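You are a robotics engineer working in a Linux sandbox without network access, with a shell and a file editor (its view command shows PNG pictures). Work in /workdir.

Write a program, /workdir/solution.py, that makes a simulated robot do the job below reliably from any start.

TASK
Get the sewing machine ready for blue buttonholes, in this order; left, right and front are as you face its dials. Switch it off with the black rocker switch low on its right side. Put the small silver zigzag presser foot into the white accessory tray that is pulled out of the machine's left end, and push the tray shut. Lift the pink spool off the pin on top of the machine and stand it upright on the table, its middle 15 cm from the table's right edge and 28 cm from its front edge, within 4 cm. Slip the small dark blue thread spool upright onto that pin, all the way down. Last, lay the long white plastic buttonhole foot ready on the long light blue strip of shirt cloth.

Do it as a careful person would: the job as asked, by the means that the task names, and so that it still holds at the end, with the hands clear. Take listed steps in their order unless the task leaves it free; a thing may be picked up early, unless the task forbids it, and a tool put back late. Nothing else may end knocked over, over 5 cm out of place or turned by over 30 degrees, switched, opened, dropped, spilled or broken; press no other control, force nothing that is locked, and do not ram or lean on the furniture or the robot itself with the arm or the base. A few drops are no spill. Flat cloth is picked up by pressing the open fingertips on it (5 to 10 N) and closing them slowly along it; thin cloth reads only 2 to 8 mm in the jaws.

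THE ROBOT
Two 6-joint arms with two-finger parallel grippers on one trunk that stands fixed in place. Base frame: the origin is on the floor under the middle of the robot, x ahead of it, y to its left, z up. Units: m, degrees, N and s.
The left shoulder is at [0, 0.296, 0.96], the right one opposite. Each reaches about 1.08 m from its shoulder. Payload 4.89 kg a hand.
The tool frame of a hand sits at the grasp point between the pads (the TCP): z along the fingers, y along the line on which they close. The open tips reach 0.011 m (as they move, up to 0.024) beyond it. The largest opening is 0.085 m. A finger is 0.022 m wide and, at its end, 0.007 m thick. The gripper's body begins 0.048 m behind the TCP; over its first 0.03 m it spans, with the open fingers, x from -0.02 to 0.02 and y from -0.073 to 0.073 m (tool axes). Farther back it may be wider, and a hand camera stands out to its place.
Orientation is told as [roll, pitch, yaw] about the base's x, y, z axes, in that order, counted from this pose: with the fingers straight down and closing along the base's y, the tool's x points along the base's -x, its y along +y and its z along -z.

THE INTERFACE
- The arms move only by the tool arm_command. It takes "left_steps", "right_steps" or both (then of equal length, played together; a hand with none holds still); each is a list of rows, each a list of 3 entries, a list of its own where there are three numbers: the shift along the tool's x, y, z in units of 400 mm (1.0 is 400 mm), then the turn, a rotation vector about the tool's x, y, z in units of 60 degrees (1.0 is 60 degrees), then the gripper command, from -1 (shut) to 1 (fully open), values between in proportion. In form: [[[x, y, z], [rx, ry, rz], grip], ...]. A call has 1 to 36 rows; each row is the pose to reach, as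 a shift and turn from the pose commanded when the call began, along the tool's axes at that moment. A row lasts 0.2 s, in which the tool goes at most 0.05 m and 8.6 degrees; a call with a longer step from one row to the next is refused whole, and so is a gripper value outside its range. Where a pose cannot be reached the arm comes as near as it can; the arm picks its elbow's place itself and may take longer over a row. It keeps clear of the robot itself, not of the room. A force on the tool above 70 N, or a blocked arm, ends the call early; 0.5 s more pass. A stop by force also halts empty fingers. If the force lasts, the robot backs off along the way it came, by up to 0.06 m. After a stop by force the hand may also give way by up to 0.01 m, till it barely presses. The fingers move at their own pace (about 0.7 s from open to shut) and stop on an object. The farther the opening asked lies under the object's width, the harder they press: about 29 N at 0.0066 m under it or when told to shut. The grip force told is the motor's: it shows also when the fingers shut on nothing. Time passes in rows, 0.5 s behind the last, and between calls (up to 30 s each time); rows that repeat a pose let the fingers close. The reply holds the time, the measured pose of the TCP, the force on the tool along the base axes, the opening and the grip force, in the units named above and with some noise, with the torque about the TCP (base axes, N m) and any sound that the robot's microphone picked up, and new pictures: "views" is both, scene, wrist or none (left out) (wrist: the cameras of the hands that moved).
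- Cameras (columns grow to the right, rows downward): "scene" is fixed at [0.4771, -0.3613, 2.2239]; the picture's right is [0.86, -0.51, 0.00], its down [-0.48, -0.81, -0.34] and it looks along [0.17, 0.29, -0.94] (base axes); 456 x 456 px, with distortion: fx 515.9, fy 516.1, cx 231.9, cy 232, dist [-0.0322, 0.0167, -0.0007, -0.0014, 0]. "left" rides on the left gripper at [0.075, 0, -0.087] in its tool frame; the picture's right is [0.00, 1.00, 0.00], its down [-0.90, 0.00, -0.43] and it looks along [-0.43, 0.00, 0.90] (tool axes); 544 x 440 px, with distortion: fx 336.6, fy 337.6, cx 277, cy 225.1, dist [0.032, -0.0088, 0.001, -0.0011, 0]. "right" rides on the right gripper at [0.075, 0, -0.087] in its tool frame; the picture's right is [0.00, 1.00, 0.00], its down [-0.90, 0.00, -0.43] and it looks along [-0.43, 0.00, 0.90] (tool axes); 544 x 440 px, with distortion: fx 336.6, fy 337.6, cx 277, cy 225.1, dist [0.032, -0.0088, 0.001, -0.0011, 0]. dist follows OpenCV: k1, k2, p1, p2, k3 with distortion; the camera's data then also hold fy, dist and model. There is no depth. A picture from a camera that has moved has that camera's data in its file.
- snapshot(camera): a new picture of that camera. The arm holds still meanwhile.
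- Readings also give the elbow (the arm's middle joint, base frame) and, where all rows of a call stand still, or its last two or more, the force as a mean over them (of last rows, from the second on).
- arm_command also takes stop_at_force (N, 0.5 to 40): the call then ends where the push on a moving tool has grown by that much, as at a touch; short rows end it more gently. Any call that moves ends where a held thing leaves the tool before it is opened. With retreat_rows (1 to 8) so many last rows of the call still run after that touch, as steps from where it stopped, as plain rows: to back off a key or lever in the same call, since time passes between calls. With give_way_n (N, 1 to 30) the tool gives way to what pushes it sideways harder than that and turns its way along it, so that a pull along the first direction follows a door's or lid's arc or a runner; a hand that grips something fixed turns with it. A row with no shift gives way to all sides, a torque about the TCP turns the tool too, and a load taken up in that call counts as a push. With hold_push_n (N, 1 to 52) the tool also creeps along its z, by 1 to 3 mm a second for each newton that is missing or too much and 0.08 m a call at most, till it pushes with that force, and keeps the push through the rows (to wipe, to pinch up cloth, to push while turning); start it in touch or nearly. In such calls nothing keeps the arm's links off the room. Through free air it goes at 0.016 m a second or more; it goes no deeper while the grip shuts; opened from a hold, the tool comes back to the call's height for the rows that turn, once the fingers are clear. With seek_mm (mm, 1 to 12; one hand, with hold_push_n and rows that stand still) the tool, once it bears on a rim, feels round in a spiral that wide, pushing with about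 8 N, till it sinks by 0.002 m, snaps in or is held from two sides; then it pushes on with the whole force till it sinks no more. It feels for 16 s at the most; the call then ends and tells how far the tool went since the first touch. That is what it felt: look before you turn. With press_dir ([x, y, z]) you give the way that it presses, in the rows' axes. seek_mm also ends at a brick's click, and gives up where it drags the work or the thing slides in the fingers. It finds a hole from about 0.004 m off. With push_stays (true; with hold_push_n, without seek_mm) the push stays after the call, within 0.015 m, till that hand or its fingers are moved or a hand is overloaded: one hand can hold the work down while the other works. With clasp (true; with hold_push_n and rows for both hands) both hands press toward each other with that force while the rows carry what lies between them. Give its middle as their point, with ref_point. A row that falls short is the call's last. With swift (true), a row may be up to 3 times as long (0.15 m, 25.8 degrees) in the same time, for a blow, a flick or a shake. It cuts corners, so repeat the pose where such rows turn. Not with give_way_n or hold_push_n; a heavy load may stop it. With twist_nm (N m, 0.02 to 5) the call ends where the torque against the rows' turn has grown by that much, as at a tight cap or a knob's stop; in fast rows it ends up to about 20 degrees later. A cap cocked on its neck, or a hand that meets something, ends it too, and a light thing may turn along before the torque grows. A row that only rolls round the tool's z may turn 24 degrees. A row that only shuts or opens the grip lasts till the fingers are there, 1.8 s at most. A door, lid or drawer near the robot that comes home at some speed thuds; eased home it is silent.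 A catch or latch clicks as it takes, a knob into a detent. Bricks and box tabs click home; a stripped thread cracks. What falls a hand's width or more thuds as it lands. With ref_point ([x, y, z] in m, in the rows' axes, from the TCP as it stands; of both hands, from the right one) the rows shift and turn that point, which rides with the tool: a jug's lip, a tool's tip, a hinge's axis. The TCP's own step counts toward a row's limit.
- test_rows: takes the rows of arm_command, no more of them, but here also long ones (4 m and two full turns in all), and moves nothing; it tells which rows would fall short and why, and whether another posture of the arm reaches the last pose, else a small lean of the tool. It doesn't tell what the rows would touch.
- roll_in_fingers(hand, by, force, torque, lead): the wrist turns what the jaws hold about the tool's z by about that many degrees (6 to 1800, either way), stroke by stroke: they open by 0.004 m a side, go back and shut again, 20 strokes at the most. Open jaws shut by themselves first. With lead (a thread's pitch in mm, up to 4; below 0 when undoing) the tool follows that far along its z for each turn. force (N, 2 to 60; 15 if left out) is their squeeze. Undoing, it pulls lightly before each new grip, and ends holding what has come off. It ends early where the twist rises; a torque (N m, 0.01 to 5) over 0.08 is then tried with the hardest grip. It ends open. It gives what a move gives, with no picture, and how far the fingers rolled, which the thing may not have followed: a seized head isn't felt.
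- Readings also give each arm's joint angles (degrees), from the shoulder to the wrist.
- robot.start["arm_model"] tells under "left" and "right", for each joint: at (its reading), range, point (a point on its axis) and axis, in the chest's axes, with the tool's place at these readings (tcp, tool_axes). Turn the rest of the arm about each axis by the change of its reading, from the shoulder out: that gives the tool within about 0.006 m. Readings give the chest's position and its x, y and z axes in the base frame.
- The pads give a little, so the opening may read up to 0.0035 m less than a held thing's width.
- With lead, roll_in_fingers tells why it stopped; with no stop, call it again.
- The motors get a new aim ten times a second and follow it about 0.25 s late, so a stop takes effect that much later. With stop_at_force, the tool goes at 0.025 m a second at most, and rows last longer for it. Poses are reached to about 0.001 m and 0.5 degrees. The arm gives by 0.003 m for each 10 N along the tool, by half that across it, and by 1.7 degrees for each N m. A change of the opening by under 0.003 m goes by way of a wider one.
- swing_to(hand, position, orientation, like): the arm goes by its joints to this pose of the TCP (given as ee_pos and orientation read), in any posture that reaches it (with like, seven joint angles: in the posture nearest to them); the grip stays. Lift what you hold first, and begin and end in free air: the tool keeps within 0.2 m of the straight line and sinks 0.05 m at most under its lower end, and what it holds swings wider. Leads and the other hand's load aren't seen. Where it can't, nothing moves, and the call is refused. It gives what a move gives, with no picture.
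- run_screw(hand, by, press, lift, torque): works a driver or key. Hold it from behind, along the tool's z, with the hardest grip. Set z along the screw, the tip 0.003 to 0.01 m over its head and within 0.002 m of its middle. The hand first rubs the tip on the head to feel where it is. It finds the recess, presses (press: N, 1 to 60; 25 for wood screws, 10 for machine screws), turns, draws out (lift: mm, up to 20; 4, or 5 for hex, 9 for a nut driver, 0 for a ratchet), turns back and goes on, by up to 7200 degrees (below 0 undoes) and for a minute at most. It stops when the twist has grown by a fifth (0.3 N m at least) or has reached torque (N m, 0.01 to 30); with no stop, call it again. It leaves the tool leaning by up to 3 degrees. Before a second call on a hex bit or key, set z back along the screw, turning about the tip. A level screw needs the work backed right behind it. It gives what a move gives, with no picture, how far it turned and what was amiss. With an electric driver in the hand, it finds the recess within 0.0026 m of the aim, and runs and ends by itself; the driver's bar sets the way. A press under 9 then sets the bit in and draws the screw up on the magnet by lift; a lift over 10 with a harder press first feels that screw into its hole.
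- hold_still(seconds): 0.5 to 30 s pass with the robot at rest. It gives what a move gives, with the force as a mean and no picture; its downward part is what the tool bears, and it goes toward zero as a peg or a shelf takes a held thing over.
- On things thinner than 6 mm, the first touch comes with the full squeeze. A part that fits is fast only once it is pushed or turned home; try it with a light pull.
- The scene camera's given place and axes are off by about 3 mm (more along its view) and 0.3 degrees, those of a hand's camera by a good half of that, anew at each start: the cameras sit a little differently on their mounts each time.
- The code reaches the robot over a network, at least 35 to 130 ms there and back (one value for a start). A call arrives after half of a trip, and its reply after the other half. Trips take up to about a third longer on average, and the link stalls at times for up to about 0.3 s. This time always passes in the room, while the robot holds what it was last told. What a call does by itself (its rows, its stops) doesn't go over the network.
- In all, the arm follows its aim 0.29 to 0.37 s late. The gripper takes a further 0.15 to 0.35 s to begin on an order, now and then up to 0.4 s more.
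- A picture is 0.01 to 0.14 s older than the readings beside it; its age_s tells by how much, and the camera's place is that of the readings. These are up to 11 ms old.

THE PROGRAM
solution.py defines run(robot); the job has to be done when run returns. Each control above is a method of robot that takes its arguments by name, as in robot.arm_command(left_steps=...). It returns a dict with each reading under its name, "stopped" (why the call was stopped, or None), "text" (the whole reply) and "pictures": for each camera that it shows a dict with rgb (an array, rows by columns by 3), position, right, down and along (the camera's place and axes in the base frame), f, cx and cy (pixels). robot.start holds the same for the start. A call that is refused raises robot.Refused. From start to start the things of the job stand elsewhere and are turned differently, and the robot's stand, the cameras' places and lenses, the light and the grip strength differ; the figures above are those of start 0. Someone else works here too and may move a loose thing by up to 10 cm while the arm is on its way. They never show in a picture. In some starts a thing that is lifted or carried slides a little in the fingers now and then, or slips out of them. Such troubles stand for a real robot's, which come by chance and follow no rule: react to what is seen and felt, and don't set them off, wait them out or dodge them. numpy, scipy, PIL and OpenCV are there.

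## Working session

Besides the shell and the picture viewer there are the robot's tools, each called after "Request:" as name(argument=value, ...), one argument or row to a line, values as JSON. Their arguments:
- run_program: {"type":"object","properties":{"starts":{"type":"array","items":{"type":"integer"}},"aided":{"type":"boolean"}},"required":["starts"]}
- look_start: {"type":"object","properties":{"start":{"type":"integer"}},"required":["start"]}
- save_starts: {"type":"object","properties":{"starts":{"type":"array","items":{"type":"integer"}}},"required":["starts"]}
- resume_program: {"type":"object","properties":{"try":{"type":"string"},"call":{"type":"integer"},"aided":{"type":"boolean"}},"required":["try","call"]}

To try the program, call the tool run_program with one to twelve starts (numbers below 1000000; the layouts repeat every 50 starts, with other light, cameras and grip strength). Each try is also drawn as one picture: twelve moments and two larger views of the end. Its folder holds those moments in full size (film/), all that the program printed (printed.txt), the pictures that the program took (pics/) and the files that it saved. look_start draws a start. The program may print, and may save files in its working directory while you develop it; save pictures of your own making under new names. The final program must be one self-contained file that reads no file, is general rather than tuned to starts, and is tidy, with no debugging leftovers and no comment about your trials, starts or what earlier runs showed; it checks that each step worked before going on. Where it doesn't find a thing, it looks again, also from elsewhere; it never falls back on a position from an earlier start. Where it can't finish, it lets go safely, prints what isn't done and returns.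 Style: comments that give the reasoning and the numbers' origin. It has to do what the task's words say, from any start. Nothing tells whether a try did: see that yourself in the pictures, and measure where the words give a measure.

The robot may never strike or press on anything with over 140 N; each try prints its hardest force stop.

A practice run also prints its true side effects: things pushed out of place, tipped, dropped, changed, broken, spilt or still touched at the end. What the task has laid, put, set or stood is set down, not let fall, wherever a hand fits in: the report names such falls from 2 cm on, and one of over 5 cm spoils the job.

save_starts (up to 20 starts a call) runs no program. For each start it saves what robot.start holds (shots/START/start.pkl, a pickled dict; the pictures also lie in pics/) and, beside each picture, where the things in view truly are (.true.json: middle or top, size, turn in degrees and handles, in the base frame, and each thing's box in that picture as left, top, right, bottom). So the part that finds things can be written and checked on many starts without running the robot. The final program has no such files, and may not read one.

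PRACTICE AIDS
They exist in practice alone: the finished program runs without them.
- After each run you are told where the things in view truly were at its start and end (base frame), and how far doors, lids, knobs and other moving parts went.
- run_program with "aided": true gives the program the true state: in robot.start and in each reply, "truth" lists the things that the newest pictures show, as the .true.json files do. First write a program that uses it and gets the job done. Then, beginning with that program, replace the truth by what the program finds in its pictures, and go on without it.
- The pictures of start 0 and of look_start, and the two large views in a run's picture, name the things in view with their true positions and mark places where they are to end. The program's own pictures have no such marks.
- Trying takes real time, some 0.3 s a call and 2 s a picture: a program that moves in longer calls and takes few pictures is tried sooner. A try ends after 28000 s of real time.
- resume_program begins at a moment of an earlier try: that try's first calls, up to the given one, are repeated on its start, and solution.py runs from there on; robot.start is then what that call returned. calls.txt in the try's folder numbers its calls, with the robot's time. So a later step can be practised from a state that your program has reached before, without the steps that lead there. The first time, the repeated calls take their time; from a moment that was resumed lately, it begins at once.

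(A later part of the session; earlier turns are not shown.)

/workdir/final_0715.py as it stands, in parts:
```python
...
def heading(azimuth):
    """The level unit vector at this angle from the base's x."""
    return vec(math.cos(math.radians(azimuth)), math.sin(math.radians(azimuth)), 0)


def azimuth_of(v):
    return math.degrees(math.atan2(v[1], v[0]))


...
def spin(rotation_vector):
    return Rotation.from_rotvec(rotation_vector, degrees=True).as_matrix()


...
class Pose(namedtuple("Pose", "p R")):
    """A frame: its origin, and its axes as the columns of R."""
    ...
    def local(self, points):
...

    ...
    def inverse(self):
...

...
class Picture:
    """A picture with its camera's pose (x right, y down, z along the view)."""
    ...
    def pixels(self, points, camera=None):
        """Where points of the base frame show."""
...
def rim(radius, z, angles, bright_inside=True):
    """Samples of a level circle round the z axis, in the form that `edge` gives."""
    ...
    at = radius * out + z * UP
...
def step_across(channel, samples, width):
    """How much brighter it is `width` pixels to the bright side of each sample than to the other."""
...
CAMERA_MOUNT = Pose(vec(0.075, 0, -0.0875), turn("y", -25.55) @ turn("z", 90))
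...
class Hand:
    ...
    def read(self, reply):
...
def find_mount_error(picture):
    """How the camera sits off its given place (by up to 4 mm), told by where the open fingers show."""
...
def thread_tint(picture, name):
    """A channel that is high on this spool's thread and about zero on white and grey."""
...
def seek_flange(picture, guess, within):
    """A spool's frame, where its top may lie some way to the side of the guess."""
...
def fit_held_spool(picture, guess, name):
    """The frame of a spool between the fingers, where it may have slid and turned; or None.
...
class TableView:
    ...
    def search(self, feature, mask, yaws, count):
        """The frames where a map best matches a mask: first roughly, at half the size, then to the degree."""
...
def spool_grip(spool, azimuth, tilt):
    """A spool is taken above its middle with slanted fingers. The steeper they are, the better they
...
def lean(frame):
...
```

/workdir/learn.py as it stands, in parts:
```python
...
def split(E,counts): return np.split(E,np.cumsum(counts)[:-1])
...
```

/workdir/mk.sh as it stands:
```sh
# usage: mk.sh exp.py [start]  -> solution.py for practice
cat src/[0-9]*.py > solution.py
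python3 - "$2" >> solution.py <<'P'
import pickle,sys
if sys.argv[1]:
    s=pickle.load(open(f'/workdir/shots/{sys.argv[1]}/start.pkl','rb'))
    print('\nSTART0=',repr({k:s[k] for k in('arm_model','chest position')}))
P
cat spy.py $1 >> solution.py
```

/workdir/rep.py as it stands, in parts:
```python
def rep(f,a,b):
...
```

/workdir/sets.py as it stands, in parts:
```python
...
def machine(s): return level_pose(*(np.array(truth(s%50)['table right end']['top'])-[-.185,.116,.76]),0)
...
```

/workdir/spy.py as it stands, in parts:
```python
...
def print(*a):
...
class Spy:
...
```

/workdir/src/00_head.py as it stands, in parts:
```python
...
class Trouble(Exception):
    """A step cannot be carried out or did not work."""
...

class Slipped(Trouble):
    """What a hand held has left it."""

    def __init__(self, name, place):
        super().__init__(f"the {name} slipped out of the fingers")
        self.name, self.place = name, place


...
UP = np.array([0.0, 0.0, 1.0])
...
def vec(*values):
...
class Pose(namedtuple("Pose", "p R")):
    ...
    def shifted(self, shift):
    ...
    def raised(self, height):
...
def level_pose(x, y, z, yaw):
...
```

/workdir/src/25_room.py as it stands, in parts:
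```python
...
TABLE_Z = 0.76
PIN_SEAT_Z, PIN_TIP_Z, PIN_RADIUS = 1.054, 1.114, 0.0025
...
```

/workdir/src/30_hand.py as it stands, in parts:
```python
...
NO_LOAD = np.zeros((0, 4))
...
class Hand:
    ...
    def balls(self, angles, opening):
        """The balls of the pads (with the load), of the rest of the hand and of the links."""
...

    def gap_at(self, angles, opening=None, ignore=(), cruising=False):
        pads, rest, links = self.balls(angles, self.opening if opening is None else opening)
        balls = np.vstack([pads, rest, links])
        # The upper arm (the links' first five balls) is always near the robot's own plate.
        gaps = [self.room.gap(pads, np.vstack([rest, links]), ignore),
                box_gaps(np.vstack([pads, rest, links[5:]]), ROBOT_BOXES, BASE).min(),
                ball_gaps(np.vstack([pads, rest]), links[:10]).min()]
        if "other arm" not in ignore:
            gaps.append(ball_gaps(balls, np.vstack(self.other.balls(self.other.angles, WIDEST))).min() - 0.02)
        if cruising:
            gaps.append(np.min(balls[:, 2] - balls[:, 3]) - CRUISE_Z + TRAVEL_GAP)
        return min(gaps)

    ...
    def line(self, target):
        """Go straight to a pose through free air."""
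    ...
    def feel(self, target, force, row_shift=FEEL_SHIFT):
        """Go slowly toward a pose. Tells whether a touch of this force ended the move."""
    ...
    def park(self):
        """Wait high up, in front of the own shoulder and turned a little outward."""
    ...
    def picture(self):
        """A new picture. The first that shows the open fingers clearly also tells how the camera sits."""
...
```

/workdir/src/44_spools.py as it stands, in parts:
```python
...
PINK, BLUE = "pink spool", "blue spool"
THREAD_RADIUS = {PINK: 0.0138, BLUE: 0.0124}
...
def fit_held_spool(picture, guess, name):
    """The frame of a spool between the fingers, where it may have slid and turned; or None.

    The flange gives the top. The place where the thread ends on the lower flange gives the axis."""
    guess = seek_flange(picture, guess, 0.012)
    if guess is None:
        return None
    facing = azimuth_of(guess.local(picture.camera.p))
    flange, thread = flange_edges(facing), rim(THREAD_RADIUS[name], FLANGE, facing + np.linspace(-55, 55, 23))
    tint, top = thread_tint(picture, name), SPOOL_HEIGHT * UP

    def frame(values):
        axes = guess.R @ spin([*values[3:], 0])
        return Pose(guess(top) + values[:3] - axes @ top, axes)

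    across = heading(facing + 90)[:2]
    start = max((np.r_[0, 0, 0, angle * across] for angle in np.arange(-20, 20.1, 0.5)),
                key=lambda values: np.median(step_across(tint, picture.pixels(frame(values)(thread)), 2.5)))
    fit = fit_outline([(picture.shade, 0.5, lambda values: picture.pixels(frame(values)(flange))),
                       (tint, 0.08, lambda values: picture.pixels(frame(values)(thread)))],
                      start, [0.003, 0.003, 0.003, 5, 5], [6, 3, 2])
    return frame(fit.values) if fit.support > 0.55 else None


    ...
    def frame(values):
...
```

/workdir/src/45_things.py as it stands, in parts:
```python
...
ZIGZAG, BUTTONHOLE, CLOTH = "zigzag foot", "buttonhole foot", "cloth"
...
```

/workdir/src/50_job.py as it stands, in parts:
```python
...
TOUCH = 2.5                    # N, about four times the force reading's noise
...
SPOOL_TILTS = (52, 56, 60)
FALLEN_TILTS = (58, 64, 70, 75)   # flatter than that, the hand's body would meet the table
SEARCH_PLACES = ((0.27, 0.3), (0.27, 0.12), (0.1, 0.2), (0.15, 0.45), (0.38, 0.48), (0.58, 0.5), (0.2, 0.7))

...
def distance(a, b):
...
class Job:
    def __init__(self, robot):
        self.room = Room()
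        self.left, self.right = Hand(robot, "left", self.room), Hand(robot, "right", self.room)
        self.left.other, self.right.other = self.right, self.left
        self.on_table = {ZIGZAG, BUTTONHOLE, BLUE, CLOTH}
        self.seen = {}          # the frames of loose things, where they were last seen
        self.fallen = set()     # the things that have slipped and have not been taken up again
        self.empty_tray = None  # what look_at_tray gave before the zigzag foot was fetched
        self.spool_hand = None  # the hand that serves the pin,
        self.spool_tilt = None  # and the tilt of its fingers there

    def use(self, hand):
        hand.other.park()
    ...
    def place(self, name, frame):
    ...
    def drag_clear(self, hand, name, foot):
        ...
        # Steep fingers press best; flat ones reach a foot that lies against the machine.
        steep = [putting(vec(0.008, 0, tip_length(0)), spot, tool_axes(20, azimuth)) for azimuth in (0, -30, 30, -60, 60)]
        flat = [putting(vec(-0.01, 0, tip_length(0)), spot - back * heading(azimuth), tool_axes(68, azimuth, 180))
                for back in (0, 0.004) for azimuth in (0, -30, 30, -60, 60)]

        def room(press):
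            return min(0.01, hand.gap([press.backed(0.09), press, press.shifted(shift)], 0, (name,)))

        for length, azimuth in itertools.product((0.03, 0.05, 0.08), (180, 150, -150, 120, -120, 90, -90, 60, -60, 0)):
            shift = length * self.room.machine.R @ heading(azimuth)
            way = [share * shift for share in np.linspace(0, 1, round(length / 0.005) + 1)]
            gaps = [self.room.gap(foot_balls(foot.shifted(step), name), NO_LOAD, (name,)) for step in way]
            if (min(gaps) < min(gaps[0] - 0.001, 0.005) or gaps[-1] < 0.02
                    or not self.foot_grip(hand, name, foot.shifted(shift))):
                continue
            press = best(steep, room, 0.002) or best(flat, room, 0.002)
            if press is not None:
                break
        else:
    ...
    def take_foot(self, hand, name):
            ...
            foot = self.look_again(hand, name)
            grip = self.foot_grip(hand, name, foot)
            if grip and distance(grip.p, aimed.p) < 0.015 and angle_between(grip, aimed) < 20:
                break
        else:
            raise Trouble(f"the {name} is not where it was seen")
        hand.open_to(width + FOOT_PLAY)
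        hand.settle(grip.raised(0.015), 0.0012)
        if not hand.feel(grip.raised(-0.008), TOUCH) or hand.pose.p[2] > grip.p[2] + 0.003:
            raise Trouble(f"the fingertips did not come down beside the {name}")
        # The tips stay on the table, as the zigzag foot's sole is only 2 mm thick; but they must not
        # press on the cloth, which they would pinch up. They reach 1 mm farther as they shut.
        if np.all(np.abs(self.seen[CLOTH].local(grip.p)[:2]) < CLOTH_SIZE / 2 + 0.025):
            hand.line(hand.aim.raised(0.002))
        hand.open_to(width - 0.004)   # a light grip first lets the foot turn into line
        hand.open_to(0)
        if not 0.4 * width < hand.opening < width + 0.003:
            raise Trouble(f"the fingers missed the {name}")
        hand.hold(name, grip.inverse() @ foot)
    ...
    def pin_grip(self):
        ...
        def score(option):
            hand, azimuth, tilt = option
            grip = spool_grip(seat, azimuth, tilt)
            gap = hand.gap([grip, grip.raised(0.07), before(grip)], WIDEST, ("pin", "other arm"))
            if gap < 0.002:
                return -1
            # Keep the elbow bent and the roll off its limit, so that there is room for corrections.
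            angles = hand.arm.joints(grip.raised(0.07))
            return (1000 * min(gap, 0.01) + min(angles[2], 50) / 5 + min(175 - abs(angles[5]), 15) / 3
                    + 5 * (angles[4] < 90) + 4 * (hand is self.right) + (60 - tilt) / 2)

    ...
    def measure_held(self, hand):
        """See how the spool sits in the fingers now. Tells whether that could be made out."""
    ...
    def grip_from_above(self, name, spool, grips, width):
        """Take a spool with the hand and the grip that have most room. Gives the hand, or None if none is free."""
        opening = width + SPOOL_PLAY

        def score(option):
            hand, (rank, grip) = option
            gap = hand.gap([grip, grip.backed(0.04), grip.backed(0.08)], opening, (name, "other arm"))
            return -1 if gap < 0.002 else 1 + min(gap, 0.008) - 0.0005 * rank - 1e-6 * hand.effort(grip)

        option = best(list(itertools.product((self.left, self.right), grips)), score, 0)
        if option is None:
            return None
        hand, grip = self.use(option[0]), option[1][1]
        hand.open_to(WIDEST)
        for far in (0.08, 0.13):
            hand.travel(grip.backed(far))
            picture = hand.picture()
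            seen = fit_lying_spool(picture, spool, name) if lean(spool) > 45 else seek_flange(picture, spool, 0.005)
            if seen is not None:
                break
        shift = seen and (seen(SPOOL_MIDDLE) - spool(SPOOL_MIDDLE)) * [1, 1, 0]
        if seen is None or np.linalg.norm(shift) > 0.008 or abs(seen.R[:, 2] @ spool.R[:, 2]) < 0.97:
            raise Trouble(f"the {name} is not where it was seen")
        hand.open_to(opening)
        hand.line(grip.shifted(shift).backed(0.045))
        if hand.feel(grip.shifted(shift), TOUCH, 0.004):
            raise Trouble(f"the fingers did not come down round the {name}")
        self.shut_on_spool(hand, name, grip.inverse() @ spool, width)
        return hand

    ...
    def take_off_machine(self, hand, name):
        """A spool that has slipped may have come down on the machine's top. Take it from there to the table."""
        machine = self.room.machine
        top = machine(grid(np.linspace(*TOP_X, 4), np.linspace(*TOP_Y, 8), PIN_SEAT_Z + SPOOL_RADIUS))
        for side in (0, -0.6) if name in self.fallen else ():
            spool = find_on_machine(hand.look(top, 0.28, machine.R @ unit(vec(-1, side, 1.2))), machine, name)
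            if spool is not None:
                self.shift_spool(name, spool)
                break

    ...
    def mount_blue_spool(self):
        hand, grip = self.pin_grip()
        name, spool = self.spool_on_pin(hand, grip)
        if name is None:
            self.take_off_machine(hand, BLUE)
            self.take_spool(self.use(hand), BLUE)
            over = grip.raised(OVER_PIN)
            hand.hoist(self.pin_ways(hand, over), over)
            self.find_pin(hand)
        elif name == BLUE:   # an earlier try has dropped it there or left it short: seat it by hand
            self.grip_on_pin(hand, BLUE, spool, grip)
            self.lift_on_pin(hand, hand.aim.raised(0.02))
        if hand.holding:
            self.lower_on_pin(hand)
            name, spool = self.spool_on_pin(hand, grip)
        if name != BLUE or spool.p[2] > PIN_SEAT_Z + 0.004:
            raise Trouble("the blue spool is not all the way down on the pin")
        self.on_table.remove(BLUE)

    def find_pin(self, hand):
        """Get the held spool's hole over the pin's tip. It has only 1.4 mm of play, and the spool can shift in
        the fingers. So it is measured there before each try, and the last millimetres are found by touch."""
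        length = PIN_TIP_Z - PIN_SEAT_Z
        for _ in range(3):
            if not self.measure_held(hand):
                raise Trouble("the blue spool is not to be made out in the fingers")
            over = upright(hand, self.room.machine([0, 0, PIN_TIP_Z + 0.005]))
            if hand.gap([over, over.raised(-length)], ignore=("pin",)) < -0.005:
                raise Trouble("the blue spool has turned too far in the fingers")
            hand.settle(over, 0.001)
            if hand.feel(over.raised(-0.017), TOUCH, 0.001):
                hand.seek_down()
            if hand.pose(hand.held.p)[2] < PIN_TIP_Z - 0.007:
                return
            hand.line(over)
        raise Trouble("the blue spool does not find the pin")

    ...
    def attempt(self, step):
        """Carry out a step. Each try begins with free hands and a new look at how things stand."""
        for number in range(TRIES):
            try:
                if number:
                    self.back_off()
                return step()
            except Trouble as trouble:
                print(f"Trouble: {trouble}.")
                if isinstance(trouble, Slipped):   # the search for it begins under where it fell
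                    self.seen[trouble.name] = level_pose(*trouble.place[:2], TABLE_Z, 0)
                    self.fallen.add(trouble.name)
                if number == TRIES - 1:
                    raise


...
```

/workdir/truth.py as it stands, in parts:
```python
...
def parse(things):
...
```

View /workdir/v/a.png

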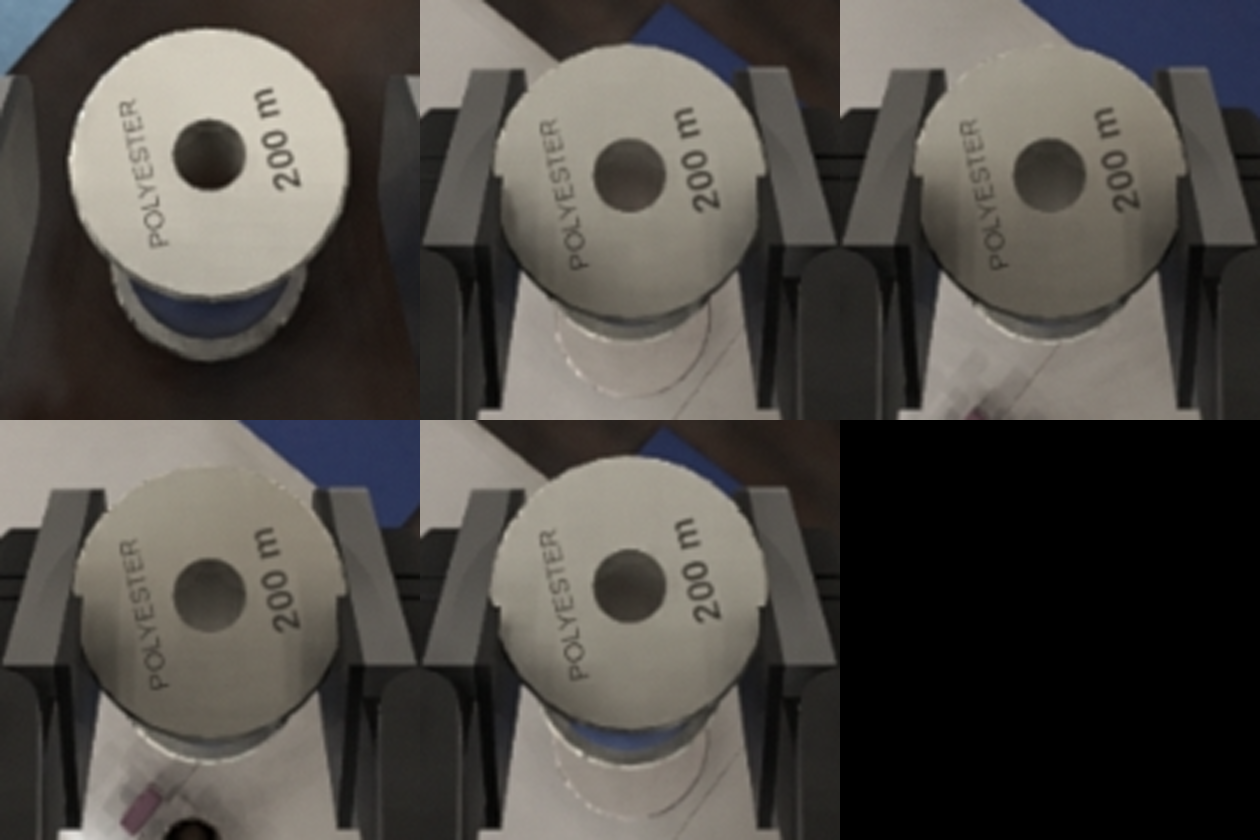

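```bash
cd /workdir && python3 - <<'E'
import glob,re,numpy as np
out=[]
for f in sorted(glob.glob('runs/*/spy.txt')):
    L=open(f).read().split('\n'); first=True
    for i,l in enumerate(L):
        if 'fit_held_spool' in l and 'find_pin' in L[i-1]:
            m=re.search(r'lean \[(.*), (.*)\]',l)
            prev=[x for x in L[:i] if re.match(r'\s+\d+ [\d.]+ [lr] ',x)][-1]
            o=[float(x) for x in re.findall(r'\[([^\]]*)\]',prev)[1].split(',')]
            if not m: out.append((f[5:-8],None,o[1])); continue
            az=np.radians(o[2]); v=np.array([float(m[1]),float(m[2])])
            out.append((f[5:-8],round(float(v@[np.cos(az),np.sin(az)]),1),o[1]))
print(len(out)); 
a=np.array([x[1] for x in out if x[1] is not None]); print(np.percentile(a,[1,5,25,50,75,95,99]).round(1))
print([x for x in out if x[1] is None or abs(x[1]-1)>2.5])
import collections; print(collections.Counter(round(x[2]/4)*4 for x in out))
E
cat > held.py <<'E'
import json,cv2,glob,numpy as np,importlib.util,sys
def load(path='/workdir/final_0715.py'):
    sp=importlib.util.spec_from_file_location('S',path); S=importlib.util.module_from_spec(sp); sp.loader.exec_module(S); return S
def data(f):
    d=json.load(open(f[:-4]+'.json')); d['rgb']=cv2.imread(f)[...,::-1]; return d
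def mount(S,d,side='right'):
    for f in sorted(glob.glob(f'{d}/pics/*_{side}.png'))[1:]:
        m=S.find_mount_error(S.Picture(data(f)))
        if m is not None: return m
E
python3 - <<'E'
from held import *
S=load(); d='runs/038_start169'; m=mount(S,d)
print(json.load(open(d+'/pics/160_right.json')).keys())
for f in ['runs/039_start169/pics/155_right.png',d+'/pics/160_right.png',d+'/pics/166_right.png',d+'/pics/175_right.png']:
    p=S.Picture(data(f),m); hand=S.Picture(data(f)).camera@S.CAMERA_MOUNT.inverse()
    held=S.spool_grip(S.BASE,0,52).inverse(); g=S.seek_flange(p,hand@held,.012)
    facing=S.azimuth_of(g.local(p.camera.p)); thread=S.rim(.0124,.002,facing+np.linspace(-55,55,23)); tint=S.thread_tint(p,S.BLUE); top=.054*S.UP
    def fr(a):
        ax=g.R@S.spin([*(a*S.heading(facing+90)[:2]),0]); return S.Pose(g(top)-ax@top,ax)
    print(f[-13:],' '.join(f'{a}:{np.median(S.step_across(tint,p.pixels(fr(a)(thread)),2.5)):.2f}' for a in range(-3,16)))
    r=S.fit_held_spool(p,hand@held,S.BLUE); print('   fit',180-S.lean(hand.inverse()@r))
E
```

```text
82
[-1.2 -1.1 -0.9 -0.7 -0.4  2.2  4.5]
[('029_start97', 9.8, 52.0)]
Counter({52: 80, 56: 2})
dict_keys(['position', 'right', 'down', 'along', 'f', 'cx', 'cy', 'fy', 'dist', 'model', 'age_s'])
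155_right.png -3:0.00 -2:0.01 -1:0.02 0:0.07 1:0.19 2:0.34 3:0.13 4:-0.17 5:-0.28 6:-0.10 7:-0.01 8:0.00 9:0.00 10:0.00 11:0.00 12:0.00 13:0.00 14:0.01 15:0.00
   fit 49.61370945944722
160_right.png -3:-0.00 -2:-0.00 -1:0.00 0:0.01 1:-0.00 2:0.01 3:-0.01 4:-0.02 5:-0.02 6:-0.01 7:-0.00 8:-0.00 9:-0.00 10:0.00 11:0.01 12:0.01 13:0.01 14:0.00 15:0.00
   fit 41.01275050398931
166_right.png -3:-0.00 -2:-0.00 -1:0.00 0:0.00 1:-0.00 2:0.01 3:-0.02 4:-0.04 5:-0.05 6:-0.02 7:-0.01 8:-0.00 9:0.00 10:0.00 11:0.00 12:0.00 13:0.00 14:0.00 15:0.00
   fit 36.826315132718776
175_right.png -3:0.00 -2:0.00 -1:0.00 0:0.02 1:0.02 2:0.01 3:-0.03 4:-0.05 5:-0.05 6:-0.02 7:-0.01 8:-0.00 9:0.00 10:-0.00 11:0.00 12:-0.00 13:0.00 14:0.00 15:0.00
   fit 35.68154230476469
```

```bash
cd /workdir && grep -n "def gripper_balls" -B14 -A24 src/20_arm.py; python3 - <<'E'
from held import *
S=load()
for d in sorted(glob.glob('runs/038_*')):
    m=mount(S,d); out=[]
    for f in sorted(glob.glob(d+'/pics/*_right.png'))[7:24]:
        p=S.Picture(data(f),m); hand=S.Picture(data(f)).camera@S.CAMERA_MOUNT.inverse()
        held=S.spool_grip(S.BASE,0,52).inverse(); z=(hand@held).p[2]
        name=S.PINK if abs(z-.778)<.005 else S.BLUE if abs(z-1.123)<.006 else None
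        if not name: continue
        g=S.seek_flange(p,hand@held,.012)
        if g is None: continue
        facing=S.azimuth_of(g.local(p.camera.p)); thread=S.rim(S.THREAD_RADIUS[name],.002,facing+np.linspace(-55,55,23)); tint=S.thread_tint(p,name); top=.054*S.UP
        def fr(a):
            ax=g.R@S.spin([*(a*S.heading(facing+90)[:2]),0]); return S.Pose(g(top)-ax@top,ax)
        v,a=max((np.median(S.step_across(tint,p.pixels(fr(a)(thread)),2.5)),a) for a in np.arange(-20,20.1,.5))
        out.append(f'{name[:4]} {v:.2f}@{a}')
    print(d[-3:],out)
E
```

```text
3-# ---------------------------------------------------------------------------------------------
4-
5-WIDEST = 0.085
6-FINGER_HALF_WIDTH = 0.011
7-FINGER_THICKNESS = 0.0075
8-MIRROR = np.diag([1.0, -1.0, 1.0])
9-
10-
11-def tip_length(opening):
12-    """How far the fingertips reach beyond the TCP. They swing on links of 57.5 mm, which gives
13-    the 11 mm (open) and 24 mm (shut) of the robot's data."""
14-    return math.sqrt(0.0575 ** 2 - (opening / 2 - 0.0057) ** 2) - 0.033
15-
16-
17:def gripper_balls(opening):
18-    """Balls (x, y, z, radius; tool frame) that cover the hand: first the pads, then the rest."""
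19-    tip, half = tip_length(opening), opening / 2
20-    pads = [(x, side * (half + 0.004), tip - back, 0.004)
21-            for side in (-1, 1) for x in (-0.007, 0.007) for back in (0.004, 0.016, 0.03)]
22-    rest = [(0, 0, -0.11, 0.04), (-0.04, 0, -0.115, 0.022), (0.08, 0, -0.095, 0.026), (0.055, 0, -0.12, 0.015)]
23-    for side in (-1, 1):
24-        rest += [(0, side * 0.058, -0.072, 0.016), (0, side * 0.018, -0.085, 0.028)]
25-        for x in (-1, 1):
26-            rest += [(x * 0.013, side * (half + 0.0075), tip - 0.0445, 0.0065),
27-                     (x * 0.013, side * (half / 2 + 0.01), tip / 2 - 0.06, 0.0065),
28-                     (x * 0.008, side * (half + 0.0255), tip - 0.051, 0.0065)]
29-    return np.array(pads), np.array(rest)
30-
31-
32-class Arm:
33-    """Closed-form kinematics of one arm, with the elbow up and the wrist as at the start.
34-
35-    The lengths come from robot.start["arm_model"]. The left arm is the right one's mirror image."""
36-
37-    def __init__(self, start, side):
38-        model = start["arm_model"][side]
39-        joints = [0, 1, 3, 4, 5, 6]   # the third of the seven readings is not a joint
40-        self.mirror = MIRROR if side == "left" else np.eye(3)
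41-        points = (np.array(model["point"])[joints] + start["chest position"]) @ self.mirror
169 ['pink 0.64@0.0', 'blue 0.01@2.0', 'blue 0.01@2.0', 'blue 0.03@1.5']
172 []
173 ['pink 0.53@-1.5', 'blue 0.43@-1.0']
179 ['pink 0.56@-0.5', 'blue 0.45@-1.0']
180 ['pink 0.41@2.0', 'blue 0.38@-0.5']
181 ['pink 0.55@-0.5', 'blue 0.39@-0.5']
183 ['pink 0.64@0.0', 'blue 0.43@-0.5']
184 ['pink 0.60@0.0', 'blue 0.44@-1.0']
185 ['pink 0.57@0.0', 'blue 0.40@-0.5']
186 ['pink 0.39@0.0', 'blue 0.41@-1.5']
187 ['pink 0.67@-0.5', 'blue 0.45@-1.0']
189 ['pink 0.58@0.0', 'blue 0.41@0.0']
```

```bash
cd /workdir && python3 - <<'E'
from rep import rep
rep('00_head.py','''class Slipped(Trouble):''','''class Blocked(Trouble):
    """The fingertips have come down on something beside what they were to take, such as a bobbin."""

    def __init__(self, name, balls):
        super().__init__(f"the fingertips met something beside the {name}")
        self.balls = balls


class Slipped(Trouble):''')
rep('30_hand.py','''    def gap_at(self, angles,''','''    def under_tips(self):
        """Balls just under both fingertips; which of the two has met something is not felt."""
        pads = self.balls(self.angles, self.opening)[0]
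        tips = pads[pads[:, 2] < pads[:, 2].min() + 0.003]
        return tips - 2 * tips[:, 3:] * np.r_[UP, 0]

    def gap_at(self, angles,''')
rep('44_spools.py','''    across = heading(facing + 90)[:2]
    start = max((np.r_[0, 0, 0, angle * across] for angle in np.arange(-20, 20.1, 0.5)),
                key=lambda values: np.median(step_across(tint, picture.pixels(frame(values)(thread)), 2.5)))
''','''    def thread_end(values):
        return np.median(step_across(tint, picture.pixels(frame(values)(thread)), 2.5))

    across = heading(facing + 90)[:2]
    start = max((np.r_[0, 0, 0, angle * across] for angle in np.arange(-20, 20.1, 0.5)), key=thread_end)
    if thread_end(start) < 0.12:   # it reads 0.3 and more; where the top flange hides it, the axis would be a guess
        return None
''')
J='50_job.py'
rep(J,'''SEARCH_PLACES =''','''UNSEEN = "unseen thing"        # in the room's things: what the fingertips have met
SEARCH_PLACES =''')
rep(J,'''        self.fallen = set()     # the things that have slipped and have not been taken up again
''','''        self.fallen = set()     # the things that have got away and have not been taken up again
''')
rep(J,'''        self.spool_tilt = None  # and the tilt of its fingers there
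''','''        self.spool_tilt = None  # and the tilt of its fingers there
        self.best_tilt = SPOOL_TILTS[0]
''')
rep(J,'''        for length, azimuth in itertools.product((0.03, 0.05, 0.08), (180, 150, -150, 120, -120, 90, -90, 60, -60, 0)):
            shift = length * self.room.machine.R @ heading(azimuth)
''','''        # Toward the robot if it can be; from between two things it comes out only along its own length.
        azimuths = [*(self.room.machine.yaw + vec(180, 150, -150, 120, -120, 90, -90, 60, -60, 0)), foot.yaw + 180, foot.yaw]
        for length, azimuth in itertools.product((0.03, 0.05, 0.08), azimuths):
            shift = length * heading(azimuth)
''')
rep(J,'''        if not hand.feel(grip.raised(-0.008), TOUCH) or hand.pose.p[2] > grip.p[2] + 0.003:
            raise Trouble(f"the fingertips did not come down beside the {name}")
''','''        if not hand.feel(grip.raised(-0.008), TOUCH):
            raise Trouble("the fingertips did not meet the table")
        if hand.pose.p[2] > grip.p[2] + 0.003:
            raise Blocked(name, hand.under_tips())
''')
rep(J,'''            raise Trouble(f"the fingers did not come down round the {name}")
''','''            raise Blocked(name, hand.under_tips())
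''')
rep(J,'''4 * (hand is self.right) + (60 - tilt) / 2)''','''4 * (hand is self.right) + (8 - abs(tilt - self.best_tilt)) / 2)''')
rep(J,'''        """A spool that has slipped may have come down on the machine's top. Take it from there to the table."""''',
'''        """A spool that has got away may be on the machine's top. Take it from there to the table."""''')
rep(J,'''        if name != BLUE or spool.p[2] > PIN_SEAT_Z + 0.004:
''','''        if name != BLUE or spool.p[2] > PIN_SEAT_Z + 0.004:
            self.fallen.add(BLUE)
''')
rep(J,'''            if not self.measure_held(hand):
                raise Trouble("the blue spool is not to be made out in the fingers")
''','''            if not self.measure_held(hand):
                self.best_tilt = SPOOL_TILTS[1]   # flatter fingers show more of its thread
                raise Trouble("the blue spool is not to be made out in the fingers")
''')
rep(J,'''            if hand.pose(hand.held.p)[2] < PIN_TIP_Z - 0.007:
                return
            hand.line(over)
''','''            # It also sinks where it slides off the tip, but then it ends a flange's radius to the side.
            hole = hand.pose(hand.held.p)
            if hole[2] < PIN_TIP_Z - 0.007 and distance(hole, self.room.machine.p) < 0.009:
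                return
            hand.line(hand.aim.raised(over.p[2] - hand.aim.p[2]))
''')
rep(J,'''        """Carry out a step. Each try begins with free hands and a new look at how things stand."""
''','''        """Carry out a step. Each try begins with free hands and a new look at how things stand."""
        self.room.things.pop(UNSEEN, None)
''')
rep(J,'''                if isinstance(trouble, Slipped):   # the search''','''                # What was only felt may have been the thing itself, so it counts only till a try fails otherwise.
                met = self.room.things.pop(UNSEEN, NO_LOAD)
                if isinstance(trouble, Blocked):
                    self.room.things[UNSEEN] = np.vstack([met, trouble.balls])
                if isinstance(trouble, Slipped):   # the search''')
E
cat > e_res.py <<'E'

def resumed(robot,P,tray_out,on_table):
    robot=Spy(robot); job=Job(robot); room=job.room
    room.machine=level_pose(*P,0,0); room.table=room.machine.shifted(vec(-.515,-.074,0)); room.tray_out=tray_out; job.on_table=set(on_table)
    return job
E
cat e_res.py > e172.py; cat >> e172.py <<'E'
def run(robot):
    job=resumed(robot,(.87,-.076),.1,(ZIGZAG,BUTTONHOLE,BLUE,CLOTH))
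    job.place(CLOTH,level_pose(.432,.065,TABLE_Z,90)); job.place(BLUE,level_pose(.577,-.032,TABLE_Z,0)); job.place(BUTTONHOLE,level_pose(.624,.098,TABLE_Z,-35))
    job.seen[ZIGZAG]=level_pose(.70,.17,TABLE_Z,0)
    job.attempt(job.stow_zigzag_foot); job.attempt(job.shut_tray); job.left.park()
E
ls shots | tr '\n' ' ' | cut -c1-300; echo; grep -n "START0" spy.py | head -2 | cut -c1-100; python3 - <<'E'
import os
print(os.path.exists('/workdir/shots/172/start.pkl'),os.path.exists('/workdir/shots/169/start.pkl'))
E
```

```text
0 1 10 11 12 13 14 15 16 17 18 19 2 20 21 22 23 24 25 26 27 28 29 3 30 31 32 33 34 35 36 37 38 39 4 40 41 42 43 44 45 46 47 48 49 5 50 51 52 53 54 55 56 57 58 59 6 7 8 9 

13:        s.r=robot; s.start={**globals().get('START0',{}),**robot.start}; s.Refused=robot.Refused;
False False
```

Request:
save_starts(
  starts=[169,172],
)

```text
shots/169: start.pkl, pics/000_scene.true.json, pics/000_right.true.json, pics/000_left.true.json
shots/172: start.pkl, pics/000_scene.true.json, pics/000_right.true.json, pics/000_left.true.json
```

```bash
cd /workdir && sh mk.sh e172.py 172 && python3 -c "import ast;ast.parse(open('solution.py').read())" && sed -n 50,54p runs/038_start172/calls.txt
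```

```text
50 77.0 s arm_command
51 77.3 s test_rows
52 79.9 s arm_command
53 81.5 s arm_command
54 81.6 s snapshot
```

Request:
resume_program(
  try="038_start172",
  call=54,
  aided=true,
)

```text
start 172: the program crashed; ended at 82 s after 0 calls; force stops 0; side effects: none; picture: runs/045_start172/film.png
truly, at the start (base frame, m): power switch middle [0.824, -0.149, 0.818], turned to 12.0 degrees (shut -12.0, open 12.0); zigzag presser foot middle [0.701, 0.124, 0.763], turned -170.0 degrees; accessory tray top [0.829, 0.212, 0.782], turned -90.0 degrees; accessory tray middle [0.821, 0.254, 0.812], slid to 0.1 (shut 0.0, open 0.1); thread spool middle [0.87, -0.076, 1.081], turned -59.0 degrees; table right end top [0.685, 0.04, 0.76], turned -90.0 degrees; thread spool middle [0.577, -0.032, 0.787], turned 135.0 degrees; spool pin top [0.87, -0.076, 1.054], turned -90.0 degrees; white buttonhole foot middle [0.624, 0.098, 0.764], turned 55.0 degrees; shirt placket strip middle [0.432, 0.065, 0.761]
truly, at the end (base frame, m): zigzag presser foot middle [0.702, 0.171, 0.763], turned 15.0 degrees; accessory tray top [0.829, 0.212, 0.782], turned -90.0 degrees; accessory tray middle [0.821, 0.254, 0.812], slid to 0.1 (shut 0.0, open 0.1); thread spool middle [0.87, -0.076, 1.081], turned -59.0 degrees; table right end top [0.685, 0.04, 0.76], turned -90.0 degrees; thread spool middle [0.577, -0.032, 0.787], turned 135.0 degrees; spool pin top [0.87, -0.076, 1.054], turned -90.0 degrees; white buttonhole foot middle [0.624, 0.098, 0.764], turned 55.0 degrees; shirt placket strip middle [0.432, 0.065, 0.761]; spare bobbin middle [0.828, 0.23, 0.788], turned -72.0 degrees; thread bobbin middle [0.824, 0.199, 0.789], turned -44.0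 degrees; flat screwdriver key middle [0.829, 0.187, 0.783], turned -82.0 degrees; large button middle [0.765, 0.335, 0.761], turned -77.0 degrees; presser foot holder middle [0.867, 0.1, 0.879], slid to 0.0001 (shut 0.0, open 0.007); bobbin cover middle [0.823, 0.099, 0.847], turned -90.0 degrees; feed dogs middle [0.853, 0.1, 0.847], slid to 0.0 (shut 0.0, open 0.003)
truly, parts that move: power switch turns from -12 (shut) to 12 (open) degrees: 12 at the start, -12 to 12 on the way, -12 at the end; accessory tray slides from 0 (shut) to 100 (open) mm: 100 at the start, 100 to 100 on the way, 100 at the end; winder spindle turns from 0 (shut) to 360 (open) degrees: -0 at the start, -0 to -0 on the way, -0 at the end; bobbin winder slides from 0 (shut) to 10 (open) mm: 0 at the start, 0 to 0 on the way, 0 at the end; stitch dial turns from -100 (shut) to 100 (open) degrees: -60 at the start, -60 to -60 on the way, -60 at the end; thread tension dial turns from -50 (shut) to 50 (open) degrees: -0 at the start, -0 to -0 on the way, 0 at the end; hand wheel turns from 0 (shut) to 360 (open) degrees: 0 at the start, 0 to 0 on the way, 0 at the end; stitch length dial turns from -90 (shut) to 90 (open) degrees: 45 at the start, 45 to 45 on the way, 45 at the end
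Traceback (most recent call last):
  File "solution.py", line 2319, in run
    job=resumed(robot,(.87,-.076),.1,(ZIGZAG,BUTTONHOLE,BLUE,CLOTH))
  File "solution.py", line 2315, in resumed
    robot=Spy(robot); job=Job(robot); room=job.room
                          ~~~^^^^^^^
  File "solution.py", line 2309, in init
    def init(self,robot): _init(self,robot); robot.job=self
                          ~~~~~^^^^^^^^^^^^
  File "solution.py", line 1465, in __init__
    self.left, self.right = Hand(robot, "left", self.room), Hand(robot, "right", self.room)
                                                            ~~~~^^^^^^^^^^^^^^^^^^^^^^^^^^^
  File "solution.py", line 547, in __init__
    self.open_view = self.developed(robot.start, WIDEST)   # tells what the open fingers hide
                     ~~~~~~~~~~~~~~^^^^^^^^^^^^^^^^^^^^^
  File "solution.py", line 777, in developed
    picture = Picture(reply["pictures"][self.side], self.mount_error)
                      ~~~~~~~~~~~~~~~~~^^^^^^^^^^^
KeyError: 'right'
```

```bash
cd /workdir && for f in e_res.py e172.py; do sed -i 's/    robot=Spy(robot); job=Job(robot); room=job.room/    pics={c:robot.snapshot(camera=c)["pictures"][c] for c in ("left","right")}; robot=Spy(robot); robot.start["pictures"]=pics; job=Job(robot); room=job.room/' $f; done; sh mk.sh e172.py 172
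```

```text
(no output)
```

Request:
resume_program(
  try="038_start172",
  call=54,
  aided=true,
)

```text
start 172: the program crashed; ended at 1255 s after 612 calls; force stops 0; side effects: zigzag foot was dropped, not set down; zigzag presser foot was let fall 8 cm into its place; picture: runs/046_start172/film.png
truly, at the start (base frame, m): power switch middle [0.824, -0.149, 0.818], turned to 12.0 degrees (shut -12.0, open 12.0); zigzag presser foot middle [0.701, 0.124, 0.763], turned -170.0 degrees; accessory tray top [0.829, 0.212, 0.782], turned -90.0 degrees; accessory tray middle [0.821, 0.254, 0.812], slid to 0.1 (shut 0.0, open 0.1); thread spool middle [0.87, -0.076, 1.081], turned -59.0 degrees; table right end top [0.685, 0.04, 0.76], turned -90.0 degrees; thread spool middle [0.577, -0.032, 0.787], turned 135.0 degrees; spool pin top [0.87, -0.076, 1.054], turned -90.0 degrees; white buttonhole foot middle [0.624, 0.098, 0.764], turned 55.0 degrees; shirt placket strip middle [0.432, 0.065, 0.761]
truly, at the end (base frame, m): accessory tray top [0.829, 0.212, 0.782], turned -90.0 degrees; accessory tray middle [0.821, 0.254, 0.812], slid to 0.1 (shut 0.0, open 0.1); thread spool middle [0.87, -0.076, 1.081], turned -59.0 degrees; table right end top [0.685, 0.04, 0.76], turned -90.0 degrees; thread spool middle [0.577, -0.032, 0.787], turned 135.0 degrees; spool pin top [0.87, -0.076, 1.054], turned -90.0 degrees; white buttonhole foot middle [0.624, 0.098, 0.764], turned 55.0 degrees; shirt placket strip middle [0.432, 0.065, 0.761]; cloth offcut middle [0.689, 0.617, 0.761]; lint brush middle [0.649, 0.708, 0.763], turned -78.0 degrees; cotton sample piece middle [0.72, 0.432, 0.76]; tailors chalk middle [0.769, 0.572, 0.763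], turned -64.0 degrees; small button middle [0.66, 0.328, 0.761], turned -27.0 degrees; thimble middle [0.73, 0.715, 0.771], turned -90.0 degrees; large button middle [0.765, 0.335, 0.761], turned -77.0 degrees; small button middle [0.841, 0.615, 0.765], turned -11.0 degrees
truly, parts that move: power switch turns from -12 (shut) to 12 (open) degrees: 12 at the start, 12 to 12 on the way, 12 at the end; accessory tray slides from 0 (shut) to 100 (open) mm: 100 at the start, 100 to 100 on the way, 100 at the end; presser foot holder slides from 0 (shut) to 7 (open) mm: 0.1 at the start, 0.1 to 0.1 on the way, 0.1 at the end; feed dogs slides from 0 (shut) to 3 (open) mm: 0 at the start, 0 to 0 on the way, 0 at the end; thread tension dial turns from -50 (shut) to 50 (open) degrees: 0 at the start, 0 to 0 on the way, 0 at the end; start and stop key slides from 0 (shut) to 3 (open) mm: -0 at the start, -0 to -0 on the way, -0 at the end; bobbin cover latch slides from 0 (shut) to 3 (open) mm: -0 at the start, -0 to -0 on the way, -0 at the end; bobbin cover spring slides from 0 (shut) to 3 (open) mm: 0.2 at the start, 0.2 to 0.2 on the way, 0.2 at the end
Trouble: the fingertips met something beside the zigzag foot.
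Trouble: the zigzag foot is not where it was seen.
Trouble: the fingertips met something beside the zigzag foot.
Trouble: the zigzag foot is not where it was seen.
Trouble: the fingertips met something beside the zigzag foot.
Trouble: the zigzag foot is not where it was seen.
Trouble: the fingertips met something beside the zigzag foot.
Trouble: the zigzag foot is nowhere to be seen on the table.
Traceback (most recent call last):
  File "solution.py", line 2322, in run
    job.attempt(job.stow_zigzag_foot); job.attempt(job.shut_tray); job.left.park()
    ~~~~~~~~~~~^^^^^^^^^^^^^^^^^^^^^^
  File "solution.py", line 2186, in attempt
    return step()
  File "solution.py", line 1713, in stow_zigzag_foot
    self.take_foot(hand, ZIGZAG)
    ~~~~~~~~~~~~~~^^^^^^^^^^^^^^
  File "solution.py", line 1653, in take_foot
    foot = self.find(hand, name)
  File "solution.py", line 1516, in find
    raise Trouble(f"the {name} is nowhere to be seen on the table")
<run_path>.Trouble: the zigzag foot is nowhere to be seen on the table
```

```bash
cd /workdir && cp final_0715.py solution.py; f=runs/046_start172/spy.txt; sed 's/  */ /g' $f | grep -v snapshot | cut -c1-170 | sed -n 8,48p; echo ...; grep "= note" $f | sed 's/.*zigz/zigz/' | cut -c1-50 | uniq -c | head -60
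```

```text
 10 91.8 l 1 [0.7004, 0.1755, 0.8539] [-0.2, -0.1, 105.7] F [1.4, -0.7, 0.1] w 0.03 take_foot
 11 93.0 l 3 [0.6993, 0.1765, 0.7986] [-0.2, -0.1, 105.1] F [0.7, 0.1, 0.4] w 0.03 take_foot
 12 94.6 l 16 stop=2.5 [0.7001, 0.1758, 0.7949] [-0.2, -0.1, 105.2] F [0.0, 0.4, 0.3] w 0.03 TOUCH take_foot
Trouble: the fingertips met something beside the zigzag foot.
 13 96.0 l 4 [0.6996, 0.1758, 0.8648] [0.1, 0.2, 105.2] F [1.2, -0.1, -0.1] w 0.03 rise
 15 98.9 l 10 [0.8324, 0.2914, 0.9284] [0.2, 20.0, 104.8] F [0.5, 1.0, 0.2] w 0.03 foot_in_tray
 16 100.5 l 1 [0.8324, 0.2913, 0.9288] [0.2, 20.0, 104.8] F [0.4, 0.0, 0.7] w 0.0852 foot_in_tray
 = bin_change 0.0 0.0s
 19 103.0 l 7 [0.7094, 0.2007, 0.9521] [0.0, 20.3, 74.8] F [-0.6, -0.7, -0.2] w 0.0852 find
 = note blue -? | butt [0.626 0.098] err [1.6 0. ] -0 | clot -? | zigz [0.701 0.17 ] err [-1.1 -1. ] tilt 180 0 0.8s
 22 109.3 l 22 [0.6859, 0.1977, 0.8757] [0.1, -19.9, -60.0] F [-0.4, -0.4, 0.3] w 0.0852 drag_clear
 = note blue -? | butt [0.626 0.1 ] err [1.9 2. ] 1 | clot -? | zigz -? 0.9s
 25 115.3 l 20 [0.6713, 0.17, 0.9521] [0.1, 19.8, -180.0] F [0.3, -0.4, -0.5] w 0.0852 find
 = note blue -? | butt [0.627 0.098] err [3. 0.] -0 | clot -? | zigz [0.701 0.17 ] err [-0.6 -0.6] tilt 180 0 0.9s
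 28 121.2 l 20 [0.6851, 0.1978, 0.8763] [-0.2, -19.9, -59.8] F [0.1, 0.9, 0.6] w 0.0852 look_again
 29 123.2 l 1 [0.6851, 0.1978, 0.8765] [-0.2, -19.9, -59.8] F [0.9, 0.7, -0.1] w 0.0001 drag_clear
 30 124.8 l 5 [0.7006, 0.1707, 0.8018] [-0.2, -19.9, -59.8] F [0.5, 0.6, 0.5] w 0.0001 drag_clear
 31 128.2 l 19 stop=2.5 [0.7008, 0.1706, 0.7919] [-0.2, -19.9, -59.8] F [0.1, -0.5, 0.4] w 0.0001 TOUCH drag_clear
 32 131.0 l 11 [0.6881, 0.2186, 0.7915] [-0.2, -20.0, -59.8] F [0.4, -0.6, 0.6] w 0.0001 drag_clear
 33 132.6 l 5 [0.6725, 0.246, 0.8743] [0.0, -20.1, -60.3] F [0.6, -0.1, -0.6] w 0.0001 drag_clear
 34 134.2 l 1 [0.6724, 0.2459, 0.8744] [0.0, -20.1, -60.3] F [0.2, 0.0, -0.7] w 0.0852 find
 36 139.0 l 18 [0.6591, 0.2104, 0.9514] [-0.1, 20.1, -165.2] F [-0.1, 0.0, -0.4] w 0.0852 find
 = note blue -? | butt -? | clot -? | zigz [0.702 0.17 ] err [ 1.4 -0.8] tilt 180 -0 1.0s
 39 144.7 l 18 [0.6866, 0.1985, 0.8757] [0.2, -20.0, -60.1] F [-0.2, -0.8, 0.4] w 0.0852 drag_clear
 = note blue -? | butt [0.626 0.099] err [1.9 1. ] -0 | clot -? | zigz -? 0.8s
 42 150.7 l 20 [0.672, 0.1703, 0.952] [0.0, 20.1, 179.7] F [1.1, 0.2, -0.1] w 0.0852 find
 = note blue -? | butt [0.627 0.098] err [3. 0.] -0 | clot -? | zigz [0.702 0.17 ] err [ 1. -0.6] tilt 180 -0 0.9s
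 45 156.5 l 20 [0.6867, 0.1976, 0.8761] [0.1, -20.0, -59.9] F [0.6, -0.5, 1.0] w 0.0852 look_again
 46 158.4 l 1 [0.6867, 0.1976, 0.8761] [0.1, -20.0, -59.9] F [0.0, 0.4, -0.2] w 0.0 drag_clear
 47 160.0 l 5 [0.702, 0.1706, 0.8023] [0.1, -19.9, -60.0] F [-0.4, -1.1, -0.3] w 0.0 drag_clear
 48 163.0 l 19 stop=2.5 [0.7022, 0.1707, 0.792] [0.1, -19.9, -59.9] F [-0.7, -0.9, 0.8] w 0.0 TOUCH drag_clear
 49 165.8 l 11 [0.6896, 0.219, 0.7901] [0.1, -20.0, -59.9] F [0.3, -0.2, -0.5] w 0.0 drag_clear
 50 167.4 l 5 [0.6742, 0.2463, 0.8751] [0.1, -20.0, -59.9] F [0.8, -0.4, -1.0] w 0.0 drag_clear
 51 169.1 l 1 [0.6741, 0.2462, 0.8752] [0.1, -20.0, -60.0] F [-0.2, -0.3, 0.1] w 0.0853 find
 53 173.8 l 18 [0.6605, 0.2106, 0.9517] [0.2, 20.0, -165.1] F [-0.4, 0.7, -0.9] w 0.0853 find
 = note blue -? | butt -? | clot -? | zigz [0.702 0.17 ] err [ 1.3 -0.6] tilt 180 -0 1.0s
 56 179.6 l 18 [0.6864, 0.1978, 0.8764] [0.1, -19.9, -60.1] F [-0.5, -0.6, -0.2] w 0.0853 drag_clear
 = note blue -? | butt [0.625 0.1 ] err [1.5 2. ] 1 | clot -? | zigz -? 0.9s
 59 185.5 l 20 [0.6722, 0.171, 0.9518] [-0.2, 20.1, 179.7] F [-0.2, 0.2, 0.1] w 0.0853 find
 = note blue -? | butt [0.626 0.099] err [2. 1.] -0 | clot -? | zigz [0.702 0.17 ] err [ 1.4 -0.5] tilt 180 0 0.9s
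 62 191.4 l 20 [0.6871, 0.1981, 0.8757] [0.1, -20.0, -60.2] F [-0.3, 1.2, 0.5] w 0.0853 look_again
...
      1 zigz [0.701 0.17 ] err [-0.9 -0.6] tilt 180 0 0.9s
      1 zigz [0.701 0.171] err [-0.6  0.3] tilt 180 0 0.8s
      1 zigz [0.701 0.17 ] err [-1.1 -1. ] tilt 180 0 0.8s
      1 zigz -? 0.9s
      1 zigz [0.701 0.17 ] err [-0.6 -0.6] tilt 180 0 0.9s
      1 zigz [0.702 0.17 ] err [ 1.4 -0.8] tilt 180 -0 1.0
      1 zigz -? 0.8s
      1 zigz [0.702 0.17 ] err [ 1.  -0.6] tilt 180 -0 0.9
      1 zigz [0.702 0.17 ] err [ 1.3 -0.6] tilt 180 -0 1.0
      1 zigz -? 0.9s
      1 zigz [0.702 0.17 ] err [ 1.4 -0.5] tilt 180 0 0.9s
      1 zigz [0.702 0.171] err [ 0.4 -0.4] tilt 180 0 0.9s
      1 zigz -? 0.8s
      1 zigz [0.702 0.171] err [ 0.4 -0.5] tilt 180 0 0.8s
      1 zigz [0.703 0.171] err [ 0.6 -1.4] tilt 180 0 1.0s
      1 zigz -? 0.8s
      1 zigz [0.701 0.171] err [-0.8 -0.6] tilt 180 -2 0.8
      1 zigz [0.702 0.171] err [ 0.3 -1. ] tilt 180 0 1.0s
      1 zigz -? 0.8s
      1 zigz [0.702 0.171] err [ 0.2 -1. ] tilt 180 1 0.9s
      1 zigz [0.702 0.171] err [ 0.2 -0.9] tilt 180 -0 0.9
      1 zigz -? 0.8s
      1 zigz [0.702 0.171] err [ 0.3 -1. ] tilt 180 0 0.9s
      1 zigz [0.703 0.171] err [ 0.6 -1.3] tilt 180 2 1.0s
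      1 zigz -? 0.9s
      1 zigz [0.702 0.171] err [ 0.3 -1. ] tilt 180 2 0.8s
      1 zigz [0.703 0.171] err [ 1.4 -1.1] tilt 180 2 1.0s
      1 zigz [0.702 0.171] err [-0.5 -1.1] tilt 180 2 0.9s
      1 zigz [0.702 0.172] err [ 0.3 -0.4] tilt 180 1 0.8s
      1 zigz [0.701 0.171] err [-1.2 -1. ] tilt 180 1 0.9s
      1 zigz -? 0.9s
      1 zigz [0.702 0.171] err [ 0.4 -1.4] tilt 180 1 0.8s
      1 zigz [0.703 0.171] err [ 0.6 -0.5] tilt 180 0 0.9s
      1 zigz -? 0.8s
      1 zigz [0.702 0.171] err [ 0.3 -1. ] tilt 180 -1 0.8
      1 zigz [0.702 0.172] err [ 0.4 -0.5] tilt 180 0 0.9s
      1 zigz -? 0.8s
      1 zigz [0.702 0.171] err [ 0.2 -1. ] tilt 180 0 0.8s
      1 zigz [0.702 0.172] err [ 0.4 -0.2] tilt 180 -0 1.0
      1 zigz -? 0.9s
      1 zigz [0.702 0.172] err [ 0.4 -0.5] tilt 180 1 0.8s
      1 zigz [0.702 0.172] err [ 0.4 -1.5] tilt 180 -0 0.9
      1 zigz -? 0.9s
      1 zigz [0.702 0.171] err [ 0.4 -1.5] tilt 180 0 0.9s
      1 zigz [0.703 0.172] err [ 0.5 -1.2] tilt 180 -0 0.9
      1 zigz -? 0.8s
      1 zigz [0.703 0.171] err [ 0.5 -1.6] tilt 180 0 0.8s
      1 zigz [0.702 0.172] err [ 0.4 -1.1] tilt 180 0 1.0s
      1 zigz -? 0.8s
      1 zigz [0.702 0.172] err [ 0.4 -1.4] tilt 180 1 0.9s
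      1 zigz [0.703 0.172] err [ 0.6 -0.9] tilt 180 0 0.9s
      1 zigz -? 0.8s
      1 zigz [0.701 0.172] err [-0.8 -1. ] tilt 180 -4 0.8
      1 zigz [0.703 0.172] err [ 0.6 -0.9] tilt 180 2 1.1s
      1 zigz [0.701 0.172] err [-1.1 -1. ] tilt 180 0 1.0s
      1 zigz [0.702 0.173] err [0.2 0. ] tilt 180 1 0.9s
      1 zigz [0.701 0.172] err [-1. -1.] tilt 180 0 0.9s
      1 zigz -? 0.9s
      1 zigz [0.702 0.172] err [ 0.1 -0.6] tilt 180 0 0.9s
      1 zigz [0.702 0.172] err [ 0.4 -1.2] tilt 180 0 1.1s
```

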